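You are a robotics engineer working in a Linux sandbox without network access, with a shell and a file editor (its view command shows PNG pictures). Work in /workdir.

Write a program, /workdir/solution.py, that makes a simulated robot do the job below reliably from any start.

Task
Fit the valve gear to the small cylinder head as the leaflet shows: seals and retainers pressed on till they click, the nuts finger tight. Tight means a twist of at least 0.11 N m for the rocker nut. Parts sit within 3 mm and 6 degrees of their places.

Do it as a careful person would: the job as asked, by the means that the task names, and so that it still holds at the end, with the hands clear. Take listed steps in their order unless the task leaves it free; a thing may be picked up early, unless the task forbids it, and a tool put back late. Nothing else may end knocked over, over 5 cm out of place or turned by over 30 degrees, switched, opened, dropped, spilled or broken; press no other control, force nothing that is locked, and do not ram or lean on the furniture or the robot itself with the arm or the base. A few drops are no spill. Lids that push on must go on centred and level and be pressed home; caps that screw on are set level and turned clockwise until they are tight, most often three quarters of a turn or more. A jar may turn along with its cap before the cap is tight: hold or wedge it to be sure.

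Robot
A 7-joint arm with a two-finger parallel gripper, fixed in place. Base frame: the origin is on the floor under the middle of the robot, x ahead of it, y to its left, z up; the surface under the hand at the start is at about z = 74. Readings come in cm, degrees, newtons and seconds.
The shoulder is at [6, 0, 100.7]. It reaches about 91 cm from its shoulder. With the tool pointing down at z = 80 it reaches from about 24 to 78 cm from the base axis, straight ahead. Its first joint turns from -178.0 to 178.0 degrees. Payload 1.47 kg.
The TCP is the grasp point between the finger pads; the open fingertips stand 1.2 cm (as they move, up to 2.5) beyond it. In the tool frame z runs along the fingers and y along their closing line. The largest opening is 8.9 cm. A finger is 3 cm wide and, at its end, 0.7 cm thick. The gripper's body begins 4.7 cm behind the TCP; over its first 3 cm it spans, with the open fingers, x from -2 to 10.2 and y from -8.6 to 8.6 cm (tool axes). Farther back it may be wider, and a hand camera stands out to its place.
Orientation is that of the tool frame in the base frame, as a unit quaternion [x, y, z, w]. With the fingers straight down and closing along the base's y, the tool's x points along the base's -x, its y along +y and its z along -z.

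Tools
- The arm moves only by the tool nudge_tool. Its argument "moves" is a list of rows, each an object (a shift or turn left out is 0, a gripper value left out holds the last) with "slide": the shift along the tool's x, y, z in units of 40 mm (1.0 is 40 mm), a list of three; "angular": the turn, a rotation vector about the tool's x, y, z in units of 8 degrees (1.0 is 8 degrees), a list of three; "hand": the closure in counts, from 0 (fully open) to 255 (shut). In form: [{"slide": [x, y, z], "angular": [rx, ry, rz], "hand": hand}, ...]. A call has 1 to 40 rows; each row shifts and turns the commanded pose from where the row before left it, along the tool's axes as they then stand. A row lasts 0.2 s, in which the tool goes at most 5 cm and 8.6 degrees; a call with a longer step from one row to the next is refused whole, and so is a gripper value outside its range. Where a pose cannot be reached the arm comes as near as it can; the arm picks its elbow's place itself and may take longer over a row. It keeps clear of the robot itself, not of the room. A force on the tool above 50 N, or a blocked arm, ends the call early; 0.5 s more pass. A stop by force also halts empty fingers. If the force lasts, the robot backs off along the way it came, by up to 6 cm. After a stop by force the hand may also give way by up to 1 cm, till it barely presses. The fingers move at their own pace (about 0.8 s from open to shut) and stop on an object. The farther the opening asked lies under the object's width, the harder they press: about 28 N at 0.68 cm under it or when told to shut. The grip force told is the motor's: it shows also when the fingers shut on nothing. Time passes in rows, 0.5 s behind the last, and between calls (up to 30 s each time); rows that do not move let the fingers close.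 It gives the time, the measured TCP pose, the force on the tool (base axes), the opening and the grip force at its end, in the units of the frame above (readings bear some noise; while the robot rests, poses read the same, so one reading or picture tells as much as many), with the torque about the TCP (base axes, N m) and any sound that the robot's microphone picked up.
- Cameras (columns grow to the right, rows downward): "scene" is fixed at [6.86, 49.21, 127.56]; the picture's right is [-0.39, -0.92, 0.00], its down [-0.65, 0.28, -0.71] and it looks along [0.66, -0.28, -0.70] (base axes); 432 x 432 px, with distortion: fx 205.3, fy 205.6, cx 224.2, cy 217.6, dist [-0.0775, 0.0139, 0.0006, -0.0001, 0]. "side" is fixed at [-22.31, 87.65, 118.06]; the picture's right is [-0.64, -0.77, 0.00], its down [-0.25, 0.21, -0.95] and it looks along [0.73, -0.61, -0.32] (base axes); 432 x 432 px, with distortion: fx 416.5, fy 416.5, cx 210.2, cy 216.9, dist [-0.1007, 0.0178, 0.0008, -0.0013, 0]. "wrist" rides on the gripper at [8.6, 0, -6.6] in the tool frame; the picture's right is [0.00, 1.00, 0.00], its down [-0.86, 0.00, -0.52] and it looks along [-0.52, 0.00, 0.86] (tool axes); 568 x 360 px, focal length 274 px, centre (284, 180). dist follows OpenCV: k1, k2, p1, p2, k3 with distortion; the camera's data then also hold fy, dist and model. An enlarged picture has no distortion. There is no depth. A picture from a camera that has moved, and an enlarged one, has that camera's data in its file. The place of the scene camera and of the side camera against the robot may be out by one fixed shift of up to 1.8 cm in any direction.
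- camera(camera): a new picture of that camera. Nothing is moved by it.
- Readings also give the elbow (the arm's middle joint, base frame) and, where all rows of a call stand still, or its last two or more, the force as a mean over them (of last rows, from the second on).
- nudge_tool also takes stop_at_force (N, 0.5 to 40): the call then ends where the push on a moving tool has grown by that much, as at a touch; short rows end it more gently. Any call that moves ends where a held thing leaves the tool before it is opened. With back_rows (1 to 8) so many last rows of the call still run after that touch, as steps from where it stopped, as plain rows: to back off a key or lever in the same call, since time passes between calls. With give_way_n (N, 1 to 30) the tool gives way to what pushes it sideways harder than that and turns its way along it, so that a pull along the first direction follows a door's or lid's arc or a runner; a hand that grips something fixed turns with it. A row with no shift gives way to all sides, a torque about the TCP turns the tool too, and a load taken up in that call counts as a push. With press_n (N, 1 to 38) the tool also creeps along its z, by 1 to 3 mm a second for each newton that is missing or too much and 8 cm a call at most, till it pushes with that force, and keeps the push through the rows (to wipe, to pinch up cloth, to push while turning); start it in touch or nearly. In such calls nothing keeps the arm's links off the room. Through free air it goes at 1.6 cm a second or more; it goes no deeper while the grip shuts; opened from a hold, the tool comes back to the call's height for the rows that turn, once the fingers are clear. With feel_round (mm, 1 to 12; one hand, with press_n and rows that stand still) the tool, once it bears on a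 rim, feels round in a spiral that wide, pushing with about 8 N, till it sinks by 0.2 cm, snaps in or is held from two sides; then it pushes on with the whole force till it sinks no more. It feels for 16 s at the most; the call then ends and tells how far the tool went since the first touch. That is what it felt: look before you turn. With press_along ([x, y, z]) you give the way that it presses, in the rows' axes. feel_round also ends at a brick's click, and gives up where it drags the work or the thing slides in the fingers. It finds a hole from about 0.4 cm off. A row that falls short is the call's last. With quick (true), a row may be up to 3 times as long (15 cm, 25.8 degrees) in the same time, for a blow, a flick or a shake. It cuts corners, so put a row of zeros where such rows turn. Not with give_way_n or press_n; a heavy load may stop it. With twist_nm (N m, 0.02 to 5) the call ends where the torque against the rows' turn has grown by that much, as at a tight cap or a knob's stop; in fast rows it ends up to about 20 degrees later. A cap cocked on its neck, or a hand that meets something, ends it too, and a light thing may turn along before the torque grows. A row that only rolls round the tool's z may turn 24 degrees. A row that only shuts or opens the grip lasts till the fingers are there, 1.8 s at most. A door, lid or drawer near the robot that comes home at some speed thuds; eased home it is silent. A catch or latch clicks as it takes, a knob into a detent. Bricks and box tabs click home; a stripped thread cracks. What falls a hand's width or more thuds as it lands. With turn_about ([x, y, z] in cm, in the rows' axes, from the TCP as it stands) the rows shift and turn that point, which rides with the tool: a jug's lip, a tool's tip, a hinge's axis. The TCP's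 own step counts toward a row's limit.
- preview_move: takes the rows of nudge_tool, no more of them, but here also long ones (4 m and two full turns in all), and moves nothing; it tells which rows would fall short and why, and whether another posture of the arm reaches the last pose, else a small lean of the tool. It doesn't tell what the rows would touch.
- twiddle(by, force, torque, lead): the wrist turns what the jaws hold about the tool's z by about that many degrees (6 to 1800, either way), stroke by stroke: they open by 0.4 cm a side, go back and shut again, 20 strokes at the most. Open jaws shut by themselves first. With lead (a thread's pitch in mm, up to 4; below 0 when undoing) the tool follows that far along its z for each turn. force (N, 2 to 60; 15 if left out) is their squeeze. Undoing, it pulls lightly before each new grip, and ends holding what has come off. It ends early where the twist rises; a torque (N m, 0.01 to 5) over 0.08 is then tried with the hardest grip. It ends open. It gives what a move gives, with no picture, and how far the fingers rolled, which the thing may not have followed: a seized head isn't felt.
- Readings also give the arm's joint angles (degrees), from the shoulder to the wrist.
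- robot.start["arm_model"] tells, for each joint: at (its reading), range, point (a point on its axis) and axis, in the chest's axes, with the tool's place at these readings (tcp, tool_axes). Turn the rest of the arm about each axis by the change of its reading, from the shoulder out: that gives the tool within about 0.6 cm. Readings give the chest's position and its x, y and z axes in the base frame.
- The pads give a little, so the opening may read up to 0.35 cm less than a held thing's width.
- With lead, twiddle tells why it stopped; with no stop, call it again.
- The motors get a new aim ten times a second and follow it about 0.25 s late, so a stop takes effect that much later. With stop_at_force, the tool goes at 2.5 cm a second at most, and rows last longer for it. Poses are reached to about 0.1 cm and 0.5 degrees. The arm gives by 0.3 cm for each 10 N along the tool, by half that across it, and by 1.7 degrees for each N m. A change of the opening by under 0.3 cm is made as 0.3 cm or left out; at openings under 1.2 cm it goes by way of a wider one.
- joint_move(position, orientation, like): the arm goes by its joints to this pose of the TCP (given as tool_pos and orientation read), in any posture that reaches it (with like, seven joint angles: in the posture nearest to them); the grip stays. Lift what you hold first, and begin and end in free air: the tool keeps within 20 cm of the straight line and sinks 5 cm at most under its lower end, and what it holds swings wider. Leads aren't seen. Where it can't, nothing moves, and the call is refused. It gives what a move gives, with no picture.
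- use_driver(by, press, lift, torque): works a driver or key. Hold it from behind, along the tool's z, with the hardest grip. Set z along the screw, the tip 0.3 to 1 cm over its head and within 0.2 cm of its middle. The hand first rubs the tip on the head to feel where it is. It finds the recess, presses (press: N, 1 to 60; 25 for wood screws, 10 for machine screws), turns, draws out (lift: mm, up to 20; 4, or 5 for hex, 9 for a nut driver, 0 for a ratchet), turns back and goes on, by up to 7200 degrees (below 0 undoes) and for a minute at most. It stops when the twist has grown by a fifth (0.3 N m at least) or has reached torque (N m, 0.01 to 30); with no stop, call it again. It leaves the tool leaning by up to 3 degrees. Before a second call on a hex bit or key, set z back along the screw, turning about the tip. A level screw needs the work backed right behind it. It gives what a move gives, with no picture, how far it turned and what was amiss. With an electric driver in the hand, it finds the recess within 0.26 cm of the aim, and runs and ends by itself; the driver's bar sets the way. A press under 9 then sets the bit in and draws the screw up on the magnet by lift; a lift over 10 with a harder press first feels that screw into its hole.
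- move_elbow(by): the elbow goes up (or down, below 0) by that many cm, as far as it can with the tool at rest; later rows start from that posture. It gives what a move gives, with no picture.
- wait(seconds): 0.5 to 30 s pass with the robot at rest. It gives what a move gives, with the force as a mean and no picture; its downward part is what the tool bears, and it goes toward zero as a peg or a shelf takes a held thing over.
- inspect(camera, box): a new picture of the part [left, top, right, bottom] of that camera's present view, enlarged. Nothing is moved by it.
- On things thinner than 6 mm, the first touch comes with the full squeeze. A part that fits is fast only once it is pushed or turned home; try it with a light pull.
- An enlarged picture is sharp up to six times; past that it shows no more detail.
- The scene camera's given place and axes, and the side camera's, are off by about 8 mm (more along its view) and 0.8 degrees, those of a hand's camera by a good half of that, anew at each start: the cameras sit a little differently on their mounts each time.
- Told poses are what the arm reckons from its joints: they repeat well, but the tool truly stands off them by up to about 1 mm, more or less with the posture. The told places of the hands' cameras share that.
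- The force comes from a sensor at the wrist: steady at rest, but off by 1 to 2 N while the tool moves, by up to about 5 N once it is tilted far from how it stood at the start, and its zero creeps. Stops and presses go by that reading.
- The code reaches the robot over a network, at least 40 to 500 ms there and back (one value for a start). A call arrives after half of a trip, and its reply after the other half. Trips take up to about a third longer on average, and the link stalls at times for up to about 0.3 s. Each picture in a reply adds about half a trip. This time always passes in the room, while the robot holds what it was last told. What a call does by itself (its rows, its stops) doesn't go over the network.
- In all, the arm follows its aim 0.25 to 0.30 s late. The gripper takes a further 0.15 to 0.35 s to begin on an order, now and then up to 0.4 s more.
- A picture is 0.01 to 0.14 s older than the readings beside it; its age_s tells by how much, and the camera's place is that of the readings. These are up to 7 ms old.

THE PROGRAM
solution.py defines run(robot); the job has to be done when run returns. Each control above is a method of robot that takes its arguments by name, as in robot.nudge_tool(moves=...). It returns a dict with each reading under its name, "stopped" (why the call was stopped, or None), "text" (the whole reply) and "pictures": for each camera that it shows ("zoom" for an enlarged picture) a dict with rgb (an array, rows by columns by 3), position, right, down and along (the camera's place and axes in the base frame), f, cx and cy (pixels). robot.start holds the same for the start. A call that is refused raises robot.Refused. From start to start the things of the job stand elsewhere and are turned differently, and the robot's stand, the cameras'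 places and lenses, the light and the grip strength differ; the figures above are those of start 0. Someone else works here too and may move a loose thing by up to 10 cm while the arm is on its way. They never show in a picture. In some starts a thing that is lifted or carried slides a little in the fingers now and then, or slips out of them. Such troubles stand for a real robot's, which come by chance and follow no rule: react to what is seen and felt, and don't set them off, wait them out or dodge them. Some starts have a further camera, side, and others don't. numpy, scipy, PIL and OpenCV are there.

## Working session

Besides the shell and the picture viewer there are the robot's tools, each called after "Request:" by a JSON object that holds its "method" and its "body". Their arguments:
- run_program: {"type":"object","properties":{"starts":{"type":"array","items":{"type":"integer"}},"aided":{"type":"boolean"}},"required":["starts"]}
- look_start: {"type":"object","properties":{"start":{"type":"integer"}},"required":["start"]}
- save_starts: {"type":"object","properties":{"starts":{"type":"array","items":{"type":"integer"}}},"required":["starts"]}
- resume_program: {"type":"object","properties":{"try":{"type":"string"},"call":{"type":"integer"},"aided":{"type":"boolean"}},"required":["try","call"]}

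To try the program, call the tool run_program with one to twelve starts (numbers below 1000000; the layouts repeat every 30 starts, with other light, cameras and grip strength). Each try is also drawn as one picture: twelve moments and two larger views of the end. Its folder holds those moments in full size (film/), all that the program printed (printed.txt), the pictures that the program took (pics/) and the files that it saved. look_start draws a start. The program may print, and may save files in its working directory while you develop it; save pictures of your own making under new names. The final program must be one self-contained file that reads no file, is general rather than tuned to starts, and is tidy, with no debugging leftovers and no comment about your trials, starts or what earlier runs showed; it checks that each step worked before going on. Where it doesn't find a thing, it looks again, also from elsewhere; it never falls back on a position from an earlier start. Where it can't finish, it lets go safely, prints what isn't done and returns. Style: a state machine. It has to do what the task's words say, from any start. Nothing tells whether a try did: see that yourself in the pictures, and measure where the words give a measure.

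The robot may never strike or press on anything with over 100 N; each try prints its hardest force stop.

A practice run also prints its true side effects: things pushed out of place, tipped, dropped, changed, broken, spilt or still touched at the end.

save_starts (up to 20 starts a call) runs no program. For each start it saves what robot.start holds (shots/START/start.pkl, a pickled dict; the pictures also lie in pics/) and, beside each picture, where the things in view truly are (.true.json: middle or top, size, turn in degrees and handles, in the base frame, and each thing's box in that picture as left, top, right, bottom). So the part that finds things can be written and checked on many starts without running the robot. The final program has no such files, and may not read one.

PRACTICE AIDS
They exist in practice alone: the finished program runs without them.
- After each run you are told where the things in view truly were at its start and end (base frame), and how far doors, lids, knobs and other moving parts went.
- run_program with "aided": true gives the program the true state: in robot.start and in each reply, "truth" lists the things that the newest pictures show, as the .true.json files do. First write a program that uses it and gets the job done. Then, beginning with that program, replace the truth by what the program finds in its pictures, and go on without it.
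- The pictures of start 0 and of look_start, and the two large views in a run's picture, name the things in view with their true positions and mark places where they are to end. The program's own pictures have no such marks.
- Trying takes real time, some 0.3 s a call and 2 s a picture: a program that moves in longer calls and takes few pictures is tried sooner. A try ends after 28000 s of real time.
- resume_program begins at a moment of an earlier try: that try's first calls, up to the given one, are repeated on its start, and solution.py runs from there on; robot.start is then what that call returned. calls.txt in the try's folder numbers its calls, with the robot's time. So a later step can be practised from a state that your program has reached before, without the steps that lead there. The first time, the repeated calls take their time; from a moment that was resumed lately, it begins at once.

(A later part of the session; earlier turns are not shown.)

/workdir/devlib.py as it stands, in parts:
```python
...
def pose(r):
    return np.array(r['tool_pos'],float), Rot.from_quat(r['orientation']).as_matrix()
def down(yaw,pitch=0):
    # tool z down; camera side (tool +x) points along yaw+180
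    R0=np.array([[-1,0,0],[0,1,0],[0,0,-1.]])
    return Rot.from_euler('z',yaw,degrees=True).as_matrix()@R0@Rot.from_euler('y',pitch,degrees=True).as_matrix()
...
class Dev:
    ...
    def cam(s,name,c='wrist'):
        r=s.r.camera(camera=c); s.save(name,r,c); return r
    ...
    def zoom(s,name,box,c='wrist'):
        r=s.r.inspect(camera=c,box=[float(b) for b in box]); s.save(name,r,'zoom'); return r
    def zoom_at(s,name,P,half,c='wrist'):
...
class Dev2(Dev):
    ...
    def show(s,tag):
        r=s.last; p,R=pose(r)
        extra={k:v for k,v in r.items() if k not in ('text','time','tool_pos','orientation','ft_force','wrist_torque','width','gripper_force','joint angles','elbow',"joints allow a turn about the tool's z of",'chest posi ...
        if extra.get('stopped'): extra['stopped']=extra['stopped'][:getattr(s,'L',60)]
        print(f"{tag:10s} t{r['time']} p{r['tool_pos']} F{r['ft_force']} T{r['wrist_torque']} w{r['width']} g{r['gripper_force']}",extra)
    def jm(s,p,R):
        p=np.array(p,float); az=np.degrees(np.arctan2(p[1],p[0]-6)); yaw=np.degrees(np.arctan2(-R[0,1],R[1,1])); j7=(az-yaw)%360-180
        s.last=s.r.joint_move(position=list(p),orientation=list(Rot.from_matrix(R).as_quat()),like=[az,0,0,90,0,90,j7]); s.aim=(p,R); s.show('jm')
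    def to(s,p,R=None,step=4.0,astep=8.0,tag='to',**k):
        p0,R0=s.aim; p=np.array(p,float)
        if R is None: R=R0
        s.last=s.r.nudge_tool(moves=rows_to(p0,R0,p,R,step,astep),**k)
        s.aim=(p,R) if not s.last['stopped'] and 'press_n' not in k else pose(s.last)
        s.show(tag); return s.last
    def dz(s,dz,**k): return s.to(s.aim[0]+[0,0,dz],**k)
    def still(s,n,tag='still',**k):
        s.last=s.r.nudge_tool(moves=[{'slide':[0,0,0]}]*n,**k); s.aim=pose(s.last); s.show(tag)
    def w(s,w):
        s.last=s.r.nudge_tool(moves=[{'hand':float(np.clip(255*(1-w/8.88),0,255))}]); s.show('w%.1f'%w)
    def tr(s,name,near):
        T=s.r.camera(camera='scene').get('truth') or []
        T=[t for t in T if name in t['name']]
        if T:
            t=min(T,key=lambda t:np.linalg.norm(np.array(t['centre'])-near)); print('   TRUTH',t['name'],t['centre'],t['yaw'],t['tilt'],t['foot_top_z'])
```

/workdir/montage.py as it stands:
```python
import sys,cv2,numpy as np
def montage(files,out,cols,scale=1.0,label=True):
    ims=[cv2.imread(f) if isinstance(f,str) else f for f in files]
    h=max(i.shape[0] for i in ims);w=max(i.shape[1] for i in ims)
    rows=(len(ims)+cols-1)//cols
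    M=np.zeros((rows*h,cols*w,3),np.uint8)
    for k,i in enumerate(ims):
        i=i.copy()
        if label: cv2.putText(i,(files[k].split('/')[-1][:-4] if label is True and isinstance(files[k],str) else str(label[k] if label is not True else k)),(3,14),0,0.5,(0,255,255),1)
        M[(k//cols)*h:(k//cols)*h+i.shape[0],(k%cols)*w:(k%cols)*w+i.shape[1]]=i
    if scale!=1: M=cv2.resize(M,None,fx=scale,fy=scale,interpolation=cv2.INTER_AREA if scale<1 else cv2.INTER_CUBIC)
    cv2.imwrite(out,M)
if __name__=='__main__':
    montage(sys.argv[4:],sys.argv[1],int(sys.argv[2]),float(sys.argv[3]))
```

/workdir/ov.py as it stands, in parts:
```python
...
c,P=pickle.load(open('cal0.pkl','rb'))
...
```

Request:
{"method": "resume_program", "body": {"try": "010_start0", "call": 23, "aided": true}}

```text
start 0: the program ran to its end; ended at 145 s after 60 calls; force stops 0; side effects: none; picture: runs/012_start0/film.png
truly, at the start (base frame, cm): checking spring middle [45.9, 65.3, 76.2], turned 179.0 degrees; rocker arm middle [40.7, -17.3, 75.6], turned -63.0 degrees; checking spring middle [59.3, 45.5, 76.2], turned 45.0 degrees; rocker arm middle [59.6, -6.0, 74.8], turned 48.0 degrees; checking spring middle [34.4, 30.5, 76.2], turned 127.0 degrees; rocker arm middle [37.5, 11.8, 74.8], turned -8.0 degrees; checking spring middle [40.4, 31.5, 76.2], turned 177.0 degrees; rocker arm middle [37.9, -8.7, 75.6], turned 17.0 degrees; stem seal middle [31.7, 51.6, 74.7], turned -170.0 degrees; spring retainer middle [45.0, 56.1, 75.8], turned -90.0 degrees; rocker nut middle [47.1, -24.1, 74.8], turned -164.0 degrees; stem seal middle [60.6, 60.9, 74.7], turned -39.0 degrees; spring retainer middle [45.0, 50.7, 75.8], turned -90.0 degrees; rocker nut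 middle [67.9, -19.4, 74.8], turned 107.0 degrees; stem seal middle [62.4, 35.9, 74.7], turned 154.0 degrees; spring retainer middle [45.0, 45.3, 75.8], turned -90.0 degrees
truly, at the end (base frame, cm): checking spring middle [45.9, 65.3, 76.2], turned 179.0 degrees; rocker arm middle [40.7, -17.3, 75.6], turned -63.0 degrees; checking spring middle [59.3, 45.5, 76.2], turned 45.0 degrees; rocker arm middle [59.6, -6.0, 74.8], turned 48.0 degrees; checking spring middle [47.4, 28.7, 82.8], turned 128.0 degrees; rocker arm middle [50.5, 28.7, 86.6], turned -90.0 degrees; checking spring middle [40.4, 31.5, 76.2], turned 177.0 degrees; rocker arm middle [37.9, -8.7, 75.6], turned 17.0 degrees; stem seal middle [47.4, 28.7, 82.3], turned 175.0 degrees; spring retainer middle [45.0, 56.1, 75.8], turned -90.0 degrees; rocker nut middle [47.1, -24.1, 74.8], turned -164.0 degrees; stem seal middle [60.6, 60.9, 74.7], turned -39.0 degrees; spring retainer middle [45.0, 50.7, 75.8], turned -90.0 degrees; rocker nut middle [67.9, -19.4, 74.8], turned 107.0 degrees; stem seal middle [62.4, 35.9, 74.7], turned 154.0 degrees; spring retainer middle [47.4, 28.7, 85.1], turned -91.0 degrees
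-0.3, 0.1, 0.0] T[-0.02, -0.04, -0.01] w1.2 g0.1 {'mean force': [-0.22, 0.17, 0.02]}
to         t98.5 p[47.36, 28.72, 88.65] F[0.1, 0.2, 0.0] T[-0.03, 0.03, 0.0] w1.2 g0.0 {}
   TRUTH spring retainer [47.4, 28.7, 85.3] -90.0 0 [84.8, 85.7]
to         t100.4 p[47.47, 28.78, 88.23] F[-0.3, 0.0, 1.4] T[-0.04, 0.0, -0.01] w1.2 g0.2 {'stopped': 'stopped in row 1: the force on the tool changed by as much a'}
press10    t103.0 p[47.47, 28.77, 88.21] F[-2.9, -1.0, 10.6] T[-0.06, 0.12, -0.01] w1.2 g0.0 {'mean force': [-2.72, -1.22, 9.17]}
press20    t105.4 p[47.42, 28.8, 88.13] F[-6.8, -3.5, 20.2] T[-0.2, 0.26, 0.04] w1.24 g1.2 {'mean force': [-6.32, -3.23, 18.79], 'heard': 'snap'}
press25    t107.9 p[47.43, 28.81, 88.13] F[-9.0, -5.5, 26.1] T[-0.3, 0.33, 0.07] w1.28 g2.3 {'mean force': [-8.54, -5.01, 24.62]}
press30    t111.2 p[47.49, 28.85, 88.12] F[-8.5, -4.7, 27.6] T[-0.17, 0.25, -0.03] w0.88 g9.1 {'mean force': [-9.59, -5.62, 28.85]}
press35    t114.6 p[47.5, 29.0, 88.04] F[-10.6, -5.1, 35.2] T[-0.34, 0.41, -0.06] w2.0 g7.0 {'mean force': [-11.45, -6.23, 34.69]}
   TRUTH spring retainer [47.4, 28.7, 85.1] -91.0 0 [84.7, 85.6]
to         t116.3 p[47.35, 28.42, 90.76] F[0.0, 0.1, 0.0] T[-0.01, 0.02, -0.01] w1.08 g0.0 {}
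   TRUTH spring retainer [47.4, 28.7, 85.1] -91.0 0 [84.7, 85.6]
   TRUTH checking spring [47.4, 28.7, 82.8] 128.0 0 [80.6, 85.0]
jm         t123.5 p[37.65, 12.52, 92.01] F[-0.1, 0.0, 0.1] T[0.0, 0.0, -0.01] w1.08 g0.0 {}
w4.5       t125.2 p[37.66, 12.53, 92.02] F[0.0, -0.1, 0.1] T[0.01, 0.02, -0.02] w4.48 g0.0 {'mean force': [0.03, -0.04, 0.07]}
to         t127.1 p[37.59, 12.6, 76.84] F[0.2, 0.2, 0.1] T[-0.03, 0.03, -0.01] w4.48 g0.1 {}
w0.0       t128.8 p[37.57, 12.55, 76.82] F[0.0, 0.0, 0.1] T[0.01, 0.0, -0.02] w2.16 g27.2 {'mean force': [-0.01, -0.01, 0.01]}
to         t130.6 p[37.55, 12.57, 91.8] F[0.0, -0.3, -0.7] T[0.03, 0.0, -0.02] w2.16 g28.0 {}
jm         t136.3 p[51.24, 28.71, 92.67] F[-0.1, 0.0, -0.3] T[0.0, 0.0, 0.0] w2.16 g27.5 {}
slide      t140.6 p[51.27, 28.75, 88.61] F[-0.2, 0.1, 0.6] T[-0.01, -0.01, -0.01] w2.16 g28.2 {'stopped': 'stopped in row 17: the force on the tool changed by as much '}
   TRUTH rocker arm [50.5, 28.7, 86.6] -90.0 0 [85.8, 87.4]
w4.0       t142.6 p[51.28, 28.75, 88.6] F[-0.1, 0.0, 0.2] T[0.0, 0.01, -0.01] w3.96 g0.0 {'mean force': [-0.14, -0.04, 0.23]}
to         t143.9 p[51.14, 28.68, 93.65] F[0.1, -0.1, -0.2] T[0.01, 0.01, -0.02] w3.96 g0.0 {}
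   TRUTH rocker arm [50.5, 28.7, 86.6] -90.0 0 [85.8, 87.4]
```

```bash
cd /workdir; R=$(ls -d runs/* | tail -1); echo $R; cut -c1-260 $R/printed.txt | grep -E 'press|TRUTH|slide|sound' | head -30
```

```text
runs/012_start0
press10    t40.4 p[47.51, 28.76, 85.58] F[-2.5, -3.0, 10.3] T[-0.11, 0.08, 0.0] w0.92 g0.9 {'mean force': [-2.25, -2.76, 9.46]}
press20    t43.4 p[47.55, 28.7, 85.37] F[-3.8, -2.4, 16.5] T[-0.06, 0.19, 0.0] w1.56 g13.7 {'mean force': [-5.28, -4.89, 18.4]}
press25    t45.9 p[47.58, 28.82, 85.45] F[-7.7, -5.9, 25.0] T[-0.26, 0.23, -0.02] w0.84 g1.8 {'mean force': [-7.16, -5.59, 24.12], 'heard': 'snap'}
press30    t48.5 p[47.57, 28.82, 85.45] F[-8.8, -6.0, 30.2] T[-0.3, 0.28, -0.02] w0.84 g1.5 {'mean force': [-8.62, -6.06, 29.47]}
press35    t51.0 p[47.58, 28.84, 85.45] F[-11.1, -7.7, 35.9] T[-0.38, 0.36, -0.02] w0.88 g2.8 {'mean force': [-10.64, -7.46, 34.7]}
   TRUTH stem seal [47.4, 28.7, 82.3] 175.0 0 [81.6, 83.0]
   TRUTH stem seal [47.4, 28.7, 82.3] 175.0 0 [81.6, 83.0]
slide      t72.7 p[47.47, 28.7, 85.1] F[0.0, 0.1, 0.7] T[-0.03, -0.01, -0.01] w2.56 g27.6 {'stopped': 'stopped in row 20: the force on the tool changed by as much '}
   TRUTH checking spring [47.4, 28.7, 82.8] 128.0 0 [80.6, 85.0]
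slide      t92.0 p[47.42, 28.67, 87.77] F[-0.1, 0.3, -0.2] T[-0.04, -0.01, -0.01] w2.68 g28.5 {}
   TRUTH spring retainer [47.4, 28.7, 85.5] -90.0 0 [85.0, 86.0]
   TRUTH spring retainer [47.4, 28.7, 85.3] -90.0 0 [84.8, 85.7]
press10    t103.0 p[47.47, 28.77, 88.21] F[-2.9, -1.0, 10.6] T[-0.06, 0.12, -0.01] w1.2 g0.0 {'mean force': [-2.72, -1.22, 9.17]}
press20    t105.4 p[47.42, 28.8, 88.13] F[-6.8, -3.5, 20.2] T[-0.2, 0.26, 0.04] w1.24 g1.2 {'mean force': [-6.32, -3.23, 18.79], 'heard': 'snap'}
press25    t107.9 p[47.43, 28.81, 88.13] F[-9.0, -5.5, 26.1] T[-0.3, 0.33, 0.07] w1.28 g2.3 {'mean force': [-8.54, -5.01, 24.62]}
press30    t111.2 p[47.49, 28.85, 88.12] F[-8.5, -4.7, 27.6] T[-0.17, 0.25, -0.03] w0.88 g9.1 {'mean force': [-9.59, -5.62, 28.85]}
press35    t114.6 p[47.5, 29.0, 88.04] F[-10.6, -5.1, 35.2] T[-0.34, 0.41, -0.06] w2.0 g7.0 {'mean force': [-11.45, -6.23, 34.69]}
   TRUTH spring retainer [47.4, 28.7, 85.1] -91.0 0 [84.7, 85.6]
   TRUTH spring retainer [47.4, 28.7, 85.1] -91.0 0 [84.7, 85.6]
   TRUTH checking spring [47.4, 28.7, 82.8] 128.0 0 [80.6, 85.0]
slide      t140.6 p[51.27, 28.75, 88.61] F[-0.2, 0.1, 0.6] T[-0.01, -0.01, -0.01] w2.16 g28.2 {'stopped': 'stopped in row 17: the force on the tool changed by as much '}
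   TRUTH rocker arm [50.5, 28.7, 86.6] -90.0 0 [85.8, 87.4]
   TRUTH rocker arm [50.5, 28.7, 86.6] -90.0 0 [85.8, 87.4]
```

```bash
cd /workdir
tail -2 runs/012_start0/calls.txt
cat > exp.py <<'E'
def run(robot):
    d=Dev2(robot); d.L=200
    H=np.array([50.06,19.90,80.71]); U=H+[1.17,8.82,0]
    N=np.array([67.9,-19.4,74.8]); a=17
    def tilted(az,t):
        # t>0: tool points along az, camera up
        return down(az+180,t)
    R1=tilted(a,50); print(R1[:,2],R1[:,0])
    g=np.array([-0.35,0,2.62])
    d.dz(8)
    p=N-R1@g; print('low',p[2]+(R1@[-1.55,0,2.45])[2])
    d.jm(p+[0,0,14],R1); d.w(3.5); d.to(p+[0,0,.02],stop_at_force=5); d.w(0); d.tr('nut',N); d.dz(8); d.tr('nut',N); d.zoom('nut_hand',[200,160,368,270])
    R2=tilted(a,-32)
    Q=np.array([58,-19,75.15]); p=Q-R2@g; print('low',p[2]+(R2@[1.55,0,2.5])[2],p[2]+(R2@[9.3,0,-6.5])[2])
    d.to(p+[0,0,8],R2); d.tr('nut',Q); d.to(p+[0,0,0.1],stop_at_force=3); d.tr('nut',Q); d.zoom('nut_place',[200,160,368,270]); d.w(3.5); d.dz(10); d.tr('nut',Q)
    d.jm([Q[0]-3,Q[1],90],down(180,25)); d.zoom_at('nut_up',Q,2.5)
E
cat devlib.py exp.py > solution.py
```

```text
82 143.9 s nudge_tool
83 144.3 s camera
```

Request:
{"method": "resume_program", "body": {"try": "012_start0", "call": 82, "aided": true}}

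```text
start 0: the program ran to its end; ended at 179 s after 20 calls; force stops 0; side effects: none; picture: runs/013_start0/film.png
truly, at the start (base frame, cm): checking spring middle [45.9, 65.3, 76.2], turned 179.0 degrees; rocker arm middle [40.7, -17.3, 75.6], turned -63.0 degrees; checking spring middle [59.3, 45.5, 76.2], turned 45.0 degrees; rocker arm middle [59.6, -6.0, 74.8], turned 48.0 degrees; checking spring middle [34.4, 30.5, 76.2], turned 127.0 degrees; rocker arm middle [37.5, 11.8, 74.8], turned -8.0 degrees; checking spring middle [40.4, 31.5, 76.2], turned 177.0 degrees; rocker arm middle [37.9, -8.7, 75.6], turned 17.0 degrees; stem seal middle [31.7, 51.6, 74.7], turned -170.0 degrees; spring retainer middle [45.0, 56.1, 75.8], turned -90.0 degrees; rocker nut middle [47.1, -24.1, 74.8], turned -164.0 degrees; stem seal middle [60.6, 60.9, 74.7], turned -39.0 degrees; spring retainer middle [45.0, 50.7, 75.8], turned -90.0 degrees; rocker nut middle [67.9, -19.4, 74.8], turned 107.0 degrees; stem seal middle [62.4, 35.9, 74.7], turned 154.0 degrees; spring retainer middle [45.0, 45.3, 75.8], turned -90.0 degrees
truly, at the end (base frame, cm): 
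[ 0.73257194  0.22396972 -0.64278761] [0.61470085 0.18793291 0.76604444]
to         t145.4 p[51.1, 28.67, 101.71] F[0.0, 0.1, 0.2] T[-0.01, 0.0, -0.01] w3.96 g0.0 {}
low 73.99002056190393
jm         t148.8 p[66.17, -19.84, 90.77] F[-0.2, 0.3, -0.2] T[-0.03, -0.08, -0.04] w3.96 g0.1 {}
w3.5       t151.1 p[66.15, -19.95, 90.76] F[-0.2, 0.0, -0.1] T[0.02, -0.08, -0.02] w3.44 g0.1 {'mean force': [-0.27, 0.11, -0.1]}
to         t157.6 p[66.26, -19.89, 76.75] F[-0.1, 0.2, 0.0] T[0.0, -0.05, -0.03] w3.44 g0.0 {}
w0.0       t159.3 p[66.25, -19.87, 76.79] F[-0.2, 0.3, 0.9] T[0.04, -0.1, -0.01] w1.92 g28.2 {'mean force': [-0.23, 0.31, 0.51]}
   TRUTH rocker nut [67.9, -19.3, 74.8] 123.0 90 [74.0, 75.6]
to         t161.2 p[66.12, -19.9, 84.76] F[-0.7, -0.3, -0.1] T[0.05, -0.09, 0.0] w1.88 g27.9 {}
   TRUTH rocker nut [67.9, -19.3, 82.8] 103.0 90 [82.0, 83.6]
low 74.24491916949569 77.77047773709619
to         t165.6 p[59.58, -18.55, 85.21] F[-0.1, 0.2, -0.4] T[-0.02, 0.02, 0.0] w1.88 g27.7 {}
   TRUTH rocker nut [58.0, -18.9, 83.0] 17.0 170 [81.8, 84.2]
to         t170.2 p[59.6, -18.49, 77.69] F[-0.1, 0.1, -0.4] T[0.0, 0.03, -0.01] w1.88 g27.8 {'stopped': "stopped in row 2: the force on the tool changed by as much as was asked; the commanded pose now lies on the row's line, as far along as the tool got"}
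   TRUTH rocker nut [58.0, -18.9, 75.6] 17.0 170 [74.4, 76.8]
w3.5       t172.9 p[59.61, -18.5, 77.73] F[-0.1, 0.1, -0.2] T[0.0, 0.03, 0.0] w3.48 g0.2 {'mean force': [-0.08, 0.08, -0.18]}
to         t174.4 p[59.54, -18.52, 87.72] F[-0.4, 0.0, -0.2] T[0.0, 0.01, 0.0] w3.48 g0.0 {}
jm         t177.6 p[54.96, -18.93, 89.98] F[0.1, 0.1, 0.0] T[0.0, -0.01, -0.02] w3.48 g0.0 {}
```

```bash
cd /workdir; R=$(ls -d runs/* | tail -1); echo $R; cut -c1-160 $R/printed.txt | head -12; python3 montage.py v/a.png 3 0.8 $R/nut_{hand,place,up}.png; tail -2 $R/calls.txt
```

```text
runs/013_start0
[ 0.73257194  0.22396972 -0.64278761] [0.61470085 0.18793291 0.76604444]
to         t145.4 p[51.1, 28.67, 101.71] F[0.0, 0.1, 0.2] T[-0.01, 0.0, -0.01] w3.96 g0.0 {}
low 73.99002056190393
jm         t148.8 p[66.17, -19.84, 90.77] F[-0.2, 0.3, -0.2] T[-0.03, -0.08, -0.04] w3.96 g0.1 {}
w3.5       t151.1 p[66.15, -19.95, 90.76] F[-0.2, 0.0, -0.1] T[0.02, -0.08, -0.02] w3.44 g0.1 {'mean force': [-0.27, 0.11, -0.1]}
to         t157.6 p[66.26, -19.89, 76.75] F[-0.1, 0.2, 0.0] T[0.0, -0.05, -0.03] w3.44 g0.0 {}
w0.0       t159.3 p[66.25, -19.87, 76.79] F[-0.2, 0.3, 0.9] T[0.04, -0.1, -0.01] w1.92 g28.2 {'mean force': [-0.23, 0.31, 0.51]}
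   TRUTH rocker nut [67.9, -19.3, 74.8] 123.0 90 [74.0, 75.6]
to         t161.2 p[66.12, -19.9, 84.76] F[-0.7, -0.3, -0.1] T[0.05, -0.09, 0.0] w1.88 g27.9 {}
   TRUTH rocker nut [67.9, -19.3, 82.8] 103.0 90 [82.0, 83.6]
low 74.24491916949569 77.77047773709619
to         t165.6 p[59.58, -18.55, 85.21] F[-0.1, 0.2, -0.4] T[-0.02, 0.02, 0.0] w1.88 g27.7 {}
101 177.9 s camera
102 178.4 s inspect
```

View /workdir/v/a.png

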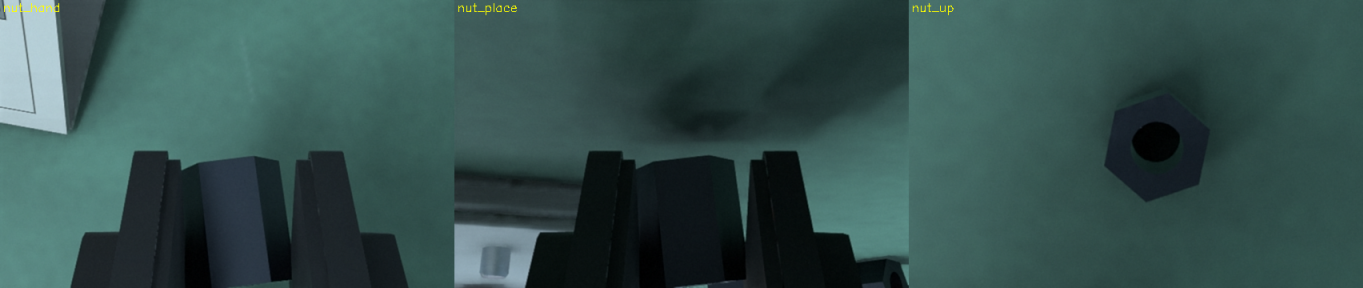

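```bash
cd /workdir; cat > exp.py <<'E'
def run(robot):
    d=Dev2(robot); d.L=200
    H=np.array([50.06,19.90,80.71]); U=H+[1.17,8.82,0]
    def tr(name,near,c='side'):
        T=[t for t in robot.camera(camera=c)['truth'] if name in t['name']]
        t=min(T,key=lambda t:np.linalg.norm(np.array(t['centre'])-near)); print('   TRUTH',t['name'],t['centre'],t['yaw'],t['tilt'],t['foot_top_z']); return t
    t=tr('nut',[58,-19,75],'wrist'); P=t['centre']
    d.jm([P[0],P[1],88],down(169)); d.to([P[0],P[1],74.5+2.5]); d.w(0); d.dz(18); d.zoom('nut_hand',[200,180,368,290])
    d.jm(U+[0,0,13],down(180)); d.cam('hover')
    d.to(U+[0,0,7.8+3+.4]); d.dz(-1.5,step=0.2,stop_at_force=4); tr('nut',U); d.zoom_at('on',U+[0,0,7],3,'side')
    d.still(4,press_n=3)
    for i in range(3):
        d.last=robot.twiddle(by=720,force=15,torque=0.15,lead=1.5); d.aim=pose(d.last); d.show('twiddle'); print(d.last['text'][-420:]); tr('nut',U); tr('arm',U); d.zoom_at('tw%d'%i,U+[0,0,7],3,'side')
E
cat devlib.py exp.py > solution.py
```

```text
(no output)
```

Request:
{"method": "resume_program", "body": {"try": "013_start0", "call": 100, "aided": true}}

```text
start 0: the program crashed; ended at 178 s after 1 calls; force stops 0; side effects: none; picture: runs/014_start0/film.png
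truly, at the start (base frame, cm): checking spring middle [45.9, 65.3, 76.2], turned 179.0 degrees; rocker arm middle [40.7, -17.3, 75.6], turned -63.0 degrees; checking spring middle [59.3, 45.5, 76.2], turned 45.0 degrees; rocker arm middle [59.6, -6.0, 74.8], turned 48.0 degrees; checking spring middle [34.4, 30.5, 76.2], turned 127.0 degrees; rocker arm middle [37.5, 11.8, 74.8], turned -8.0 degrees; checking spring middle [40.4, 31.5, 76.2], turned 177.0 degrees; rocker arm middle [37.9, -8.7, 75.6], turned 17.0 degrees; stem seal middle [31.7, 51.6, 74.7], turned -170.0 degrees; spring retainer middle [45.0, 56.1, 75.8], turned -90.0 degrees; rocker nut middle [47.1, -24.1, 74.8], turned -164.0 degrees; stem seal middle [60.6, 60.9, 74.7], turned -39.0 degrees; spring retainer middle [45.0, 50.7, 75.8], turned -90.0 degrees; rocker nut middle [67.9, -19.4, 74.8], turned 107.0 degrees; stem seal middle [62.4, 35.9, 74.7], turned 154.0 degrees; spring retainer middle [45.0, 45.3, 75.8], turned -90.0 degrees
truly, at the end (base frame, cm): 
Traceback (most recent call last):
  File "solution.py", line 92, in run
    t=tr('nut',[58,-19,75],'wrist'); P=t['centre']
  File "solution.py", line 91, in tr
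    t=min(T,key=lambda t:np.linalg.norm(np.array(t['centre'])-near)); print('   TRUTH',t['name'],t['centre'],t['yaw'],t['tilt'],t['foot_top_z']); return t
ValueError: min() iterable argument is empty
```

```bash
cd /workdir; R=$(ls -d runs/* | tail -1); echo $R; cut -c1-400 $R/printed.txt | grep -vE '^(chest|joint|elbow|wrist_t|grip)' | head -40; python3 montage.py v/a.png 3 0.8 $R/{nut_hand,hover,on,tw0,tw1,tw2}.png; tail -22 $R/calls.txt | tr '\n' ';'
```

```text
runs/014_start0
Traceback (most recent call last):
  File "solution.py", line 92, in run
    t=tr('nut',[58,-19,75],'wrist'); P=t['centre']
  File "solution.py", line 91, in tr
    t=min(T,key=lambda t:np.linalg.norm(np.array(t['centre'])-near)); print('   TRUTH',t['name'],t['centre'],t['yaw'],t['tilt'],t['foot_top_z']); return t
ValueError: min() iterable argument is empty
80 141.0 s camera;81 142.6 s nudge_tool;82 143.9 s nudge_tool;83 145.4 s nudge_tool;84 148.8 s joint_move;85 151.1 s nudge_tool;86 157.6 s nudge_tool;87 159.3 s nudge_tool;88 159.6 s camera;89 161.2 s nudge_tool;90 161.5 s camera;91 162.1 s inspect;92 165.6 s nudge_tool;93 165.9 s camera;94 170.2 s nudge_tool;95 170.6 s camera;96 171.1 s inspect;97 172.9 s nudge_tool;98 174.4 s nudge_tool;99 174.7 s camera;100 177.6 s joint_move;101 177.9 s camera;[ WARN:0@0.011] global loadsave.cpp:275 findDecoder imread_('runs/014_start0/nut_hand.png'): can't open/read file: check file path/integrity
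[ WARN:0@0.012] global loadsave.cpp:275 findDecoder imread_('runs/014_start0/hover.png'): can't open/read file: check file path/integrity
[ WARN:0@0.012] global loadsave.cpp:275 findDecoder imread_('runs/014_start0/on.png'): can't open/read file: check file path/integrity
[ WARN:0@0.012] global loadsave.cpp:275 findDecoder imread_('runs/014_start0/tw0.png'): can't open/read file: check file path/integrity
[ WARN:0@0.012] global loadsave.cpp:275 findDecoder imread_('runs/014_start0/tw1.png'): can't open/read file: check file path/integrity
[ WARN:0@0.012] global loadsave.cpp:275 findDecoder imread_('runs/014_start0/tw2.png'): can't open/read file: check file path/integrity
Traceback (most recent call last):
  File "/workdir/montage.py", line 14, in <module>
    montage(sys.argv[4:],sys.argv[1],int(sys.argv[2]),float(sys.argv[3]))
    ~~~~~~~^^^^^^^^^^^^^^^^^^^^^^^^^^^^^^^^^^^^^^^^^^^^^^^^^^^^^^^^^^^^^^
  File "/workdir/montage.py", line 4, in montage
    h=max(i.shape[0] for i in ims);w=max(i.shape[1] for i in ims)
  File "/workdir/montage.py", line 4, in <genexpr>
    h=max(i.shape[0] for i in ims);w=max(i.shape[1] for i in ims)
          ^^^^^^^
AttributeError: 'NoneType' object has no attribute 'shape'
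```

View /workdir/v/a.png

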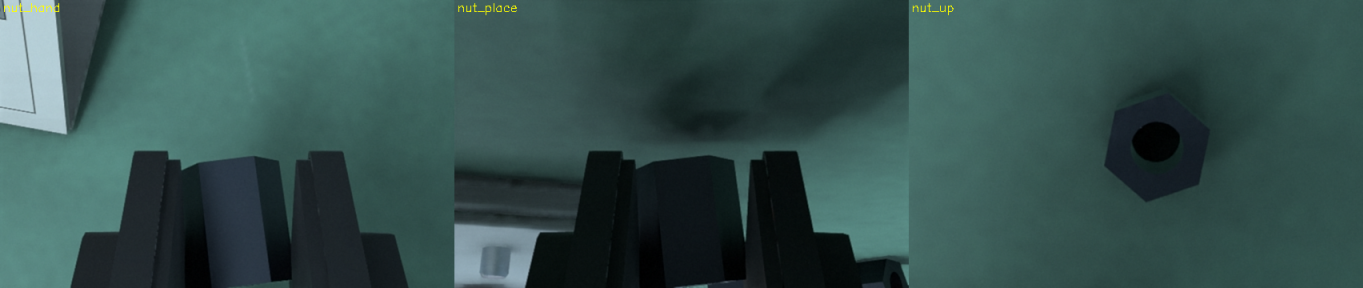

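```bash
cd /workdir; python3 - <<'E'
from ov import *
d=pickle.load(open('runs/013_start0/nut_up.pkl','rb')); o,M=cam(d)
uv=np.array([(1157-908)/.8,148/.8]); r=M@np.r_[(uv-[d['cx'],d['cy']])/d['f'],1]; P=o+r*(76-o[2])/r[2]; print(P, d['truth'])
s=open('exp.py').read()
s=s.replace("t=tr('nut',[58,-19,75],'wrist'); P=t['centre']","P=%s"%P.round(2).tolist()).replace("        t=min(T","        if not T: print('no truth'); return\n        t=min(T")
open('exp.py','w').write(s)
E
cat devlib.py exp.py > solution.py
```

```text
[ 58.18721396 -19.13011571  76.        ] []
```

Request:
{"method": "resume_program", "body": {"try": "013_start0", "call": 100, "aided": true}}

```text
start 0: the program ran to its end; ended at 355 s after 25 calls; force stops 0; side effects: none; picture: runs/015_start0/film.png
truly, at the start (base frame, cm): checking spring middle [45.9, 65.3, 76.2], turned 179.0 degrees; rocker arm middle [40.7, -17.3, 75.6], turned -63.0 degrees; checking spring middle [59.3, 45.5, 76.2], turned 45.0 degrees; rocker arm middle [59.6, -6.0, 74.8], turned 48.0 degrees; checking spring middle [34.4, 30.5, 76.2], turned 127.0 degrees; rocker arm middle [37.5, 11.8, 74.8], turned -8.0 degrees; checking spring middle [40.4, 31.5, 76.2], turned 177.0 degrees; rocker arm middle [37.9, -8.7, 75.6], turned 17.0 degrees; stem seal middle [31.7, 51.6, 74.7], turned -170.0 degrees; spring retainer middle [45.0, 56.1, 75.8], turned -90.0 degrees; rocker nut middle [47.1, -24.1, 74.8], turned -164.0 degrees; stem seal middle [60.6, 60.9, 74.7], turned -39.0 degrees; spring retainer middle [45.0, 50.7, 75.8], turned -90.0 degrees; rocker nut middle [67.9, -19.4, 74.8], turned 107.0 degrees; stem seal middle [62.4, 35.9, 74.7], turned 154.0 degrees; spring retainer middle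 [45.0, 45.3, 75.8], turned -90.0 degrees
truly, at the end (base frame, cm): checking spring middle [45.9, 65.3, 76.2], turned 179.0 degrees; rocker arm middle [40.7, -17.3, 75.6], turned -63.0 degrees; checking spring middle [59.3, 45.5, 76.2], turned 45.0 degrees; rocker arm middle [59.6, -6.0, 74.8], turned 48.0 degrees; checking spring middle [47.4, 28.7, 82.8], turned 128.0 degrees; rocker arm middle [50.5, 28.7, 86.6], turned -90.0 degrees; checking spring middle [40.4, 31.5, 76.2], turned 177.0 degrees; rocker arm middle [37.9, -8.7, 75.6], turned 17.0 degrees; stem seal middle [47.3, 28.7, 82.3], turned 175.0 degrees; spring retainer middle [45.0, 56.1, 75.8], turned -90.0 degrees; rocker nut middle [47.1, -24.1, 74.8], turned -164.0 degrees; stem seal middle [60.6, 60.9, 74.7], turned -39.0 degrees; spring retainer middle [45.0, 50.7, 75.8], turned -90.0 degrees; rocker nut middle [51.1, 28.7, 88.4], turned 28.0 degrees; stem seal middle [62.4, 35.9, 74.7], turned 154.0 degrees; spring retainer middle [47.3, 28.7, 85.1], turned -90.0 degrees
] w1.6 g27.9 {'stopped': "stopped in row 5: the force on the tool changed by as much as was asked; the commanded pose now lies on the row's line, as far along as the tool got"}
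   TRUTH rocker nut [51.1, 28.7, 89.2] 30.0 180 [88.1, 90.2]
still      t195.6 p[51.26, 28.72, 91.22] F[-1.3, -0.8, 3.7] T[-0.06, 0.1, -0.03] w1.6 g28.0 {'mean force': [-0.92, -0.56, 2.9]}
twiddle    t246.0 p[51.14, 28.72, 90.98] F[-0.2, 0.1, -0.1] T[-0.01, -0.03, -0.02] w2.52 g0.1 {'mean force': [-0.31, 0.04, -0.06], 'fingers rolled': 720.0, 'strokes': 6}
ool_pos: [51.14, 28.72, 90.98]
orientation: [1.0, -0.009, 0.001, 0.004]
ft_force: [-0.2, 0.1, -0.1]
mean force: [-0.31, 0.04, -0.06]
wrist_torque: [-0.01, -0.03, -0.02]
width: 2.52
gripper_force: 0.1
joint angles: [56.3, 17.2, -26.2, 106.8, 8.3, 58.2, 27.8]
elbow: [15.19, 9.71, 127.28]
chest position: [-0.01, 0.01, 100.7]
chest axes: [[1.0, 0.0, 0.0], [0.0, 1.0, 0.0], [0.0, 0.0, 1.0]]
fingers rolled: 720.0
strokes: 6
   TRUTH rocker nut [51.1, 28.7, 88.9] 29.0 180 [87.9, 89.9]
   TRUTH rocker arm [50.4, 28.7, 86.6] -90.0 0 [85.8, 87.4]
twiddle    t298.2 p[51.14, 28.73, 90.78] F[-0.1, 0.0, 0.0] T[0.01, -0.01, -0.01] w2.52 g0.1 {'mean force': [-0.07, -0.09, 0.01], 'fingers rolled': 720.0, 'strokes': 6}

tool_pos: [51.14, 28.73, 90.78]
orientation: [1.0, -0.008, -0.001, 0.009]
ft_force: [-0.1, 0.0, 0.0]
mean force: [-0.07, -0.09, 0.01]
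wrist_torque: [0.01, -0.01, -0.01]
width: 2.52
gripper_force: 0.1
joint angles: [55.7, 17.6, -25.4, 106.4, 7.8, 58.5, 28.1]
elbow: [15.39, 9.8, 127.21]
chest position: [-0.01, 0.01, 100.7]
chest axes: [[1.0, 0.0, 0.0], [0.0, 1.0, 0.0], [0.0, 0.0, 1.0]]
fingers rolled: 720.0
strokes: 6
   TRUTH rocker nut [51.1, 28.7, 88.6] 29.0 180 [87.6, 89.6]
   TRUTH rocker arm [50.5, 28.7, 86.6] -90.0 0 [85.8, 87.4]
twiddle    t352.9 p[51.16, 28.78, 90.54] F[-0.2, 0.2, -0.1] T[-0.01, -0.03, -0.02] w2.52 g0.0 {'mean force': [-0.16, 0.05, -0.03], 'fingers rolled': 720.0, 'strokes': 6}
ool_pos: [51.16, 28.78, 90.54]
orientation: [1.0, -0.016, 0.002, 0.014]
ft_force: [-0.2, 0.2, -0.1]
mean force: [-0.16, 0.05, -0.03]
wrist_torque: [-0.01, -0.03, -0.02]
width: 2.52
gripper_force: 0.0
joint angles: [57.9, 18.1, -27.6, 106.5, 8.0, 58.2, 29.0]
elbow: [15.2, 10.21, 127.12]
chest position: [-0.01, 0.01, 100.7]
chest axes: [[1.0, 0.0, 0.0], [0.0, 1.0, 0.0], [0.0, 0.0, 1.0]]
fingers rolled: 720.0
strokes: 6
   TRUTH rocker nut [51.1, 28.7, 88.4] 28.0 180 [87.4, 89.4]
   TRUTH rocker arm [50.5, 28.7, 86.6] -90.0 0 [85.8, 87.4]
```

```bash
cd /workdir; R=$(ls -d runs/* | tail -1); echo $R; cut -c1-400 $R/printed.txt | grep -vE '^(chest|joint|elbow|wrist_t|grip)' | head -24; python3 montage.py v/a.png 3 0.8 $R/{nut_hand,hover,on,tw0,tw1,tw2}.png; tail -22 $R/calls.txt | tr '\n' ';'
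```

```text
runs/015_start0
jm         t179.3 p[58.25, -19.13, 88.05] F[-0.3, -0.2, 0.3] T[0.02, -0.03, -0.02] w3.48 g0.0 {}
to         t181.5 p[58.32, -19.05, 77.11] F[-0.1, -0.2, 0.1] T[0.04, 0.0, -0.02] w3.48 g0.0 {}
w0.0       t184.4 p[58.2, -19.11, 77.08] F[0.6, 0.3, 2.1] T[0.04, -0.01, -0.02] w1.6 g28.6 {'mean force': [-0.01, -0.14, 0.33]}
to         t186.3 p[58.15, -19.09, 94.93] F[0.0, 0.2, -0.6] T[-0.02, 0.0, -0.01] w1.6 g27.5 {}
jm         t188.8 p[51.21, 28.79, 93.79] F[-0.2, 0.0, -0.1] T[-0.02, -0.02, -0.02] w1.6 g27.8 {}
to         t190.3 p[51.28, 28.68, 91.95] F[-0.2, -0.1, 0.2] T[0.02, -0.02, -0.01] w1.6 g28.3 {}
to         t192.2 p[51.26, 28.72, 91.22] F[0.6, 0.1, 0.5] T[-0.02, 0.05, -0.02] w1.6 g27.9 {'stopped': "stopped in row 5: the force on the tool changed by as much as was asked; the commanded pose now lies on the row's line, as far along as the tool got"}
   TRUTH rocker nut [51.1, 28.7, 89.2] 30.0 180 [88.1, 90.2]
still      t195.6 p[51.26, 28.72, 91.22] F[-1.3, -0.8, 3.7] T[-0.06, 0.1, -0.03] w1.6 g28.0 {'mean force': [-0.92, -0.56, 2.9]}
twiddle    t246.0 p[51.14, 28.72, 90.98] F[-0.2, 0.1, -0.1] T[-0.01, -0.03, -0.02] w2.52 g0.1 {'mean force': [-0.31, 0.04, -0.06], 'fingers rolled': 720.0, 'strokes': 6}
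ool_pos: [51.14, 28.72, 90.98]
orientation: [1.0, -0.009, 0.001, 0.004]
ft_force: [-0.2, 0.1, -0.1]
mean force: [-0.31, 0.04, -0.06]
width: 2.52
fingers rolled: 720.0
strokes: 6
   TRUTH rocker nut [51.1, 28.7, 88.9] 29.0 180 [87.9, 89.9]
   TRUTH rocker arm [50.4, 28.7, 86.6] -90.0 0 [85.8, 87.4]
twiddle    t298.2 p[51.14, 28.73, 90.78] F[-0.1, 0.0, 0.0] T[0.01, -0.01, -0.01] w2.52 g0.1 {'mean force': [-0.07, -0.09, 0.01], 'fingers rolled': 720.0, 'strokes': 6}

tool_pos: [51.14, 28.73, 90.78]
orientation: [1.0, -0.008, -0.001, 0.009]
ft_force: [-0.1, 0.0, 0.0]
104 186.3 s nudge_tool;105 186.7 s inspect;106 188.8 s joint_move;107 189.1 s camera;108 190.3 s nudge_tool;109 192.2 s nudge_tool;110 192.8 s camera;111 193.2 s camera;112 193.7 s inspect;113 195.6 s nudge_tool;114 246.0 s twiddle;115 246.4 s camera;116 246.9 s camera;117 247.4 s inspect;118 298.2 s twiddle;119 298.6 s camera;120 299.1 s camera;121 299.6 s inspect;122 352.9 s twiddle;123 353.3 s camera;124 353.8 s camera;125 354.3 s inspect;
```

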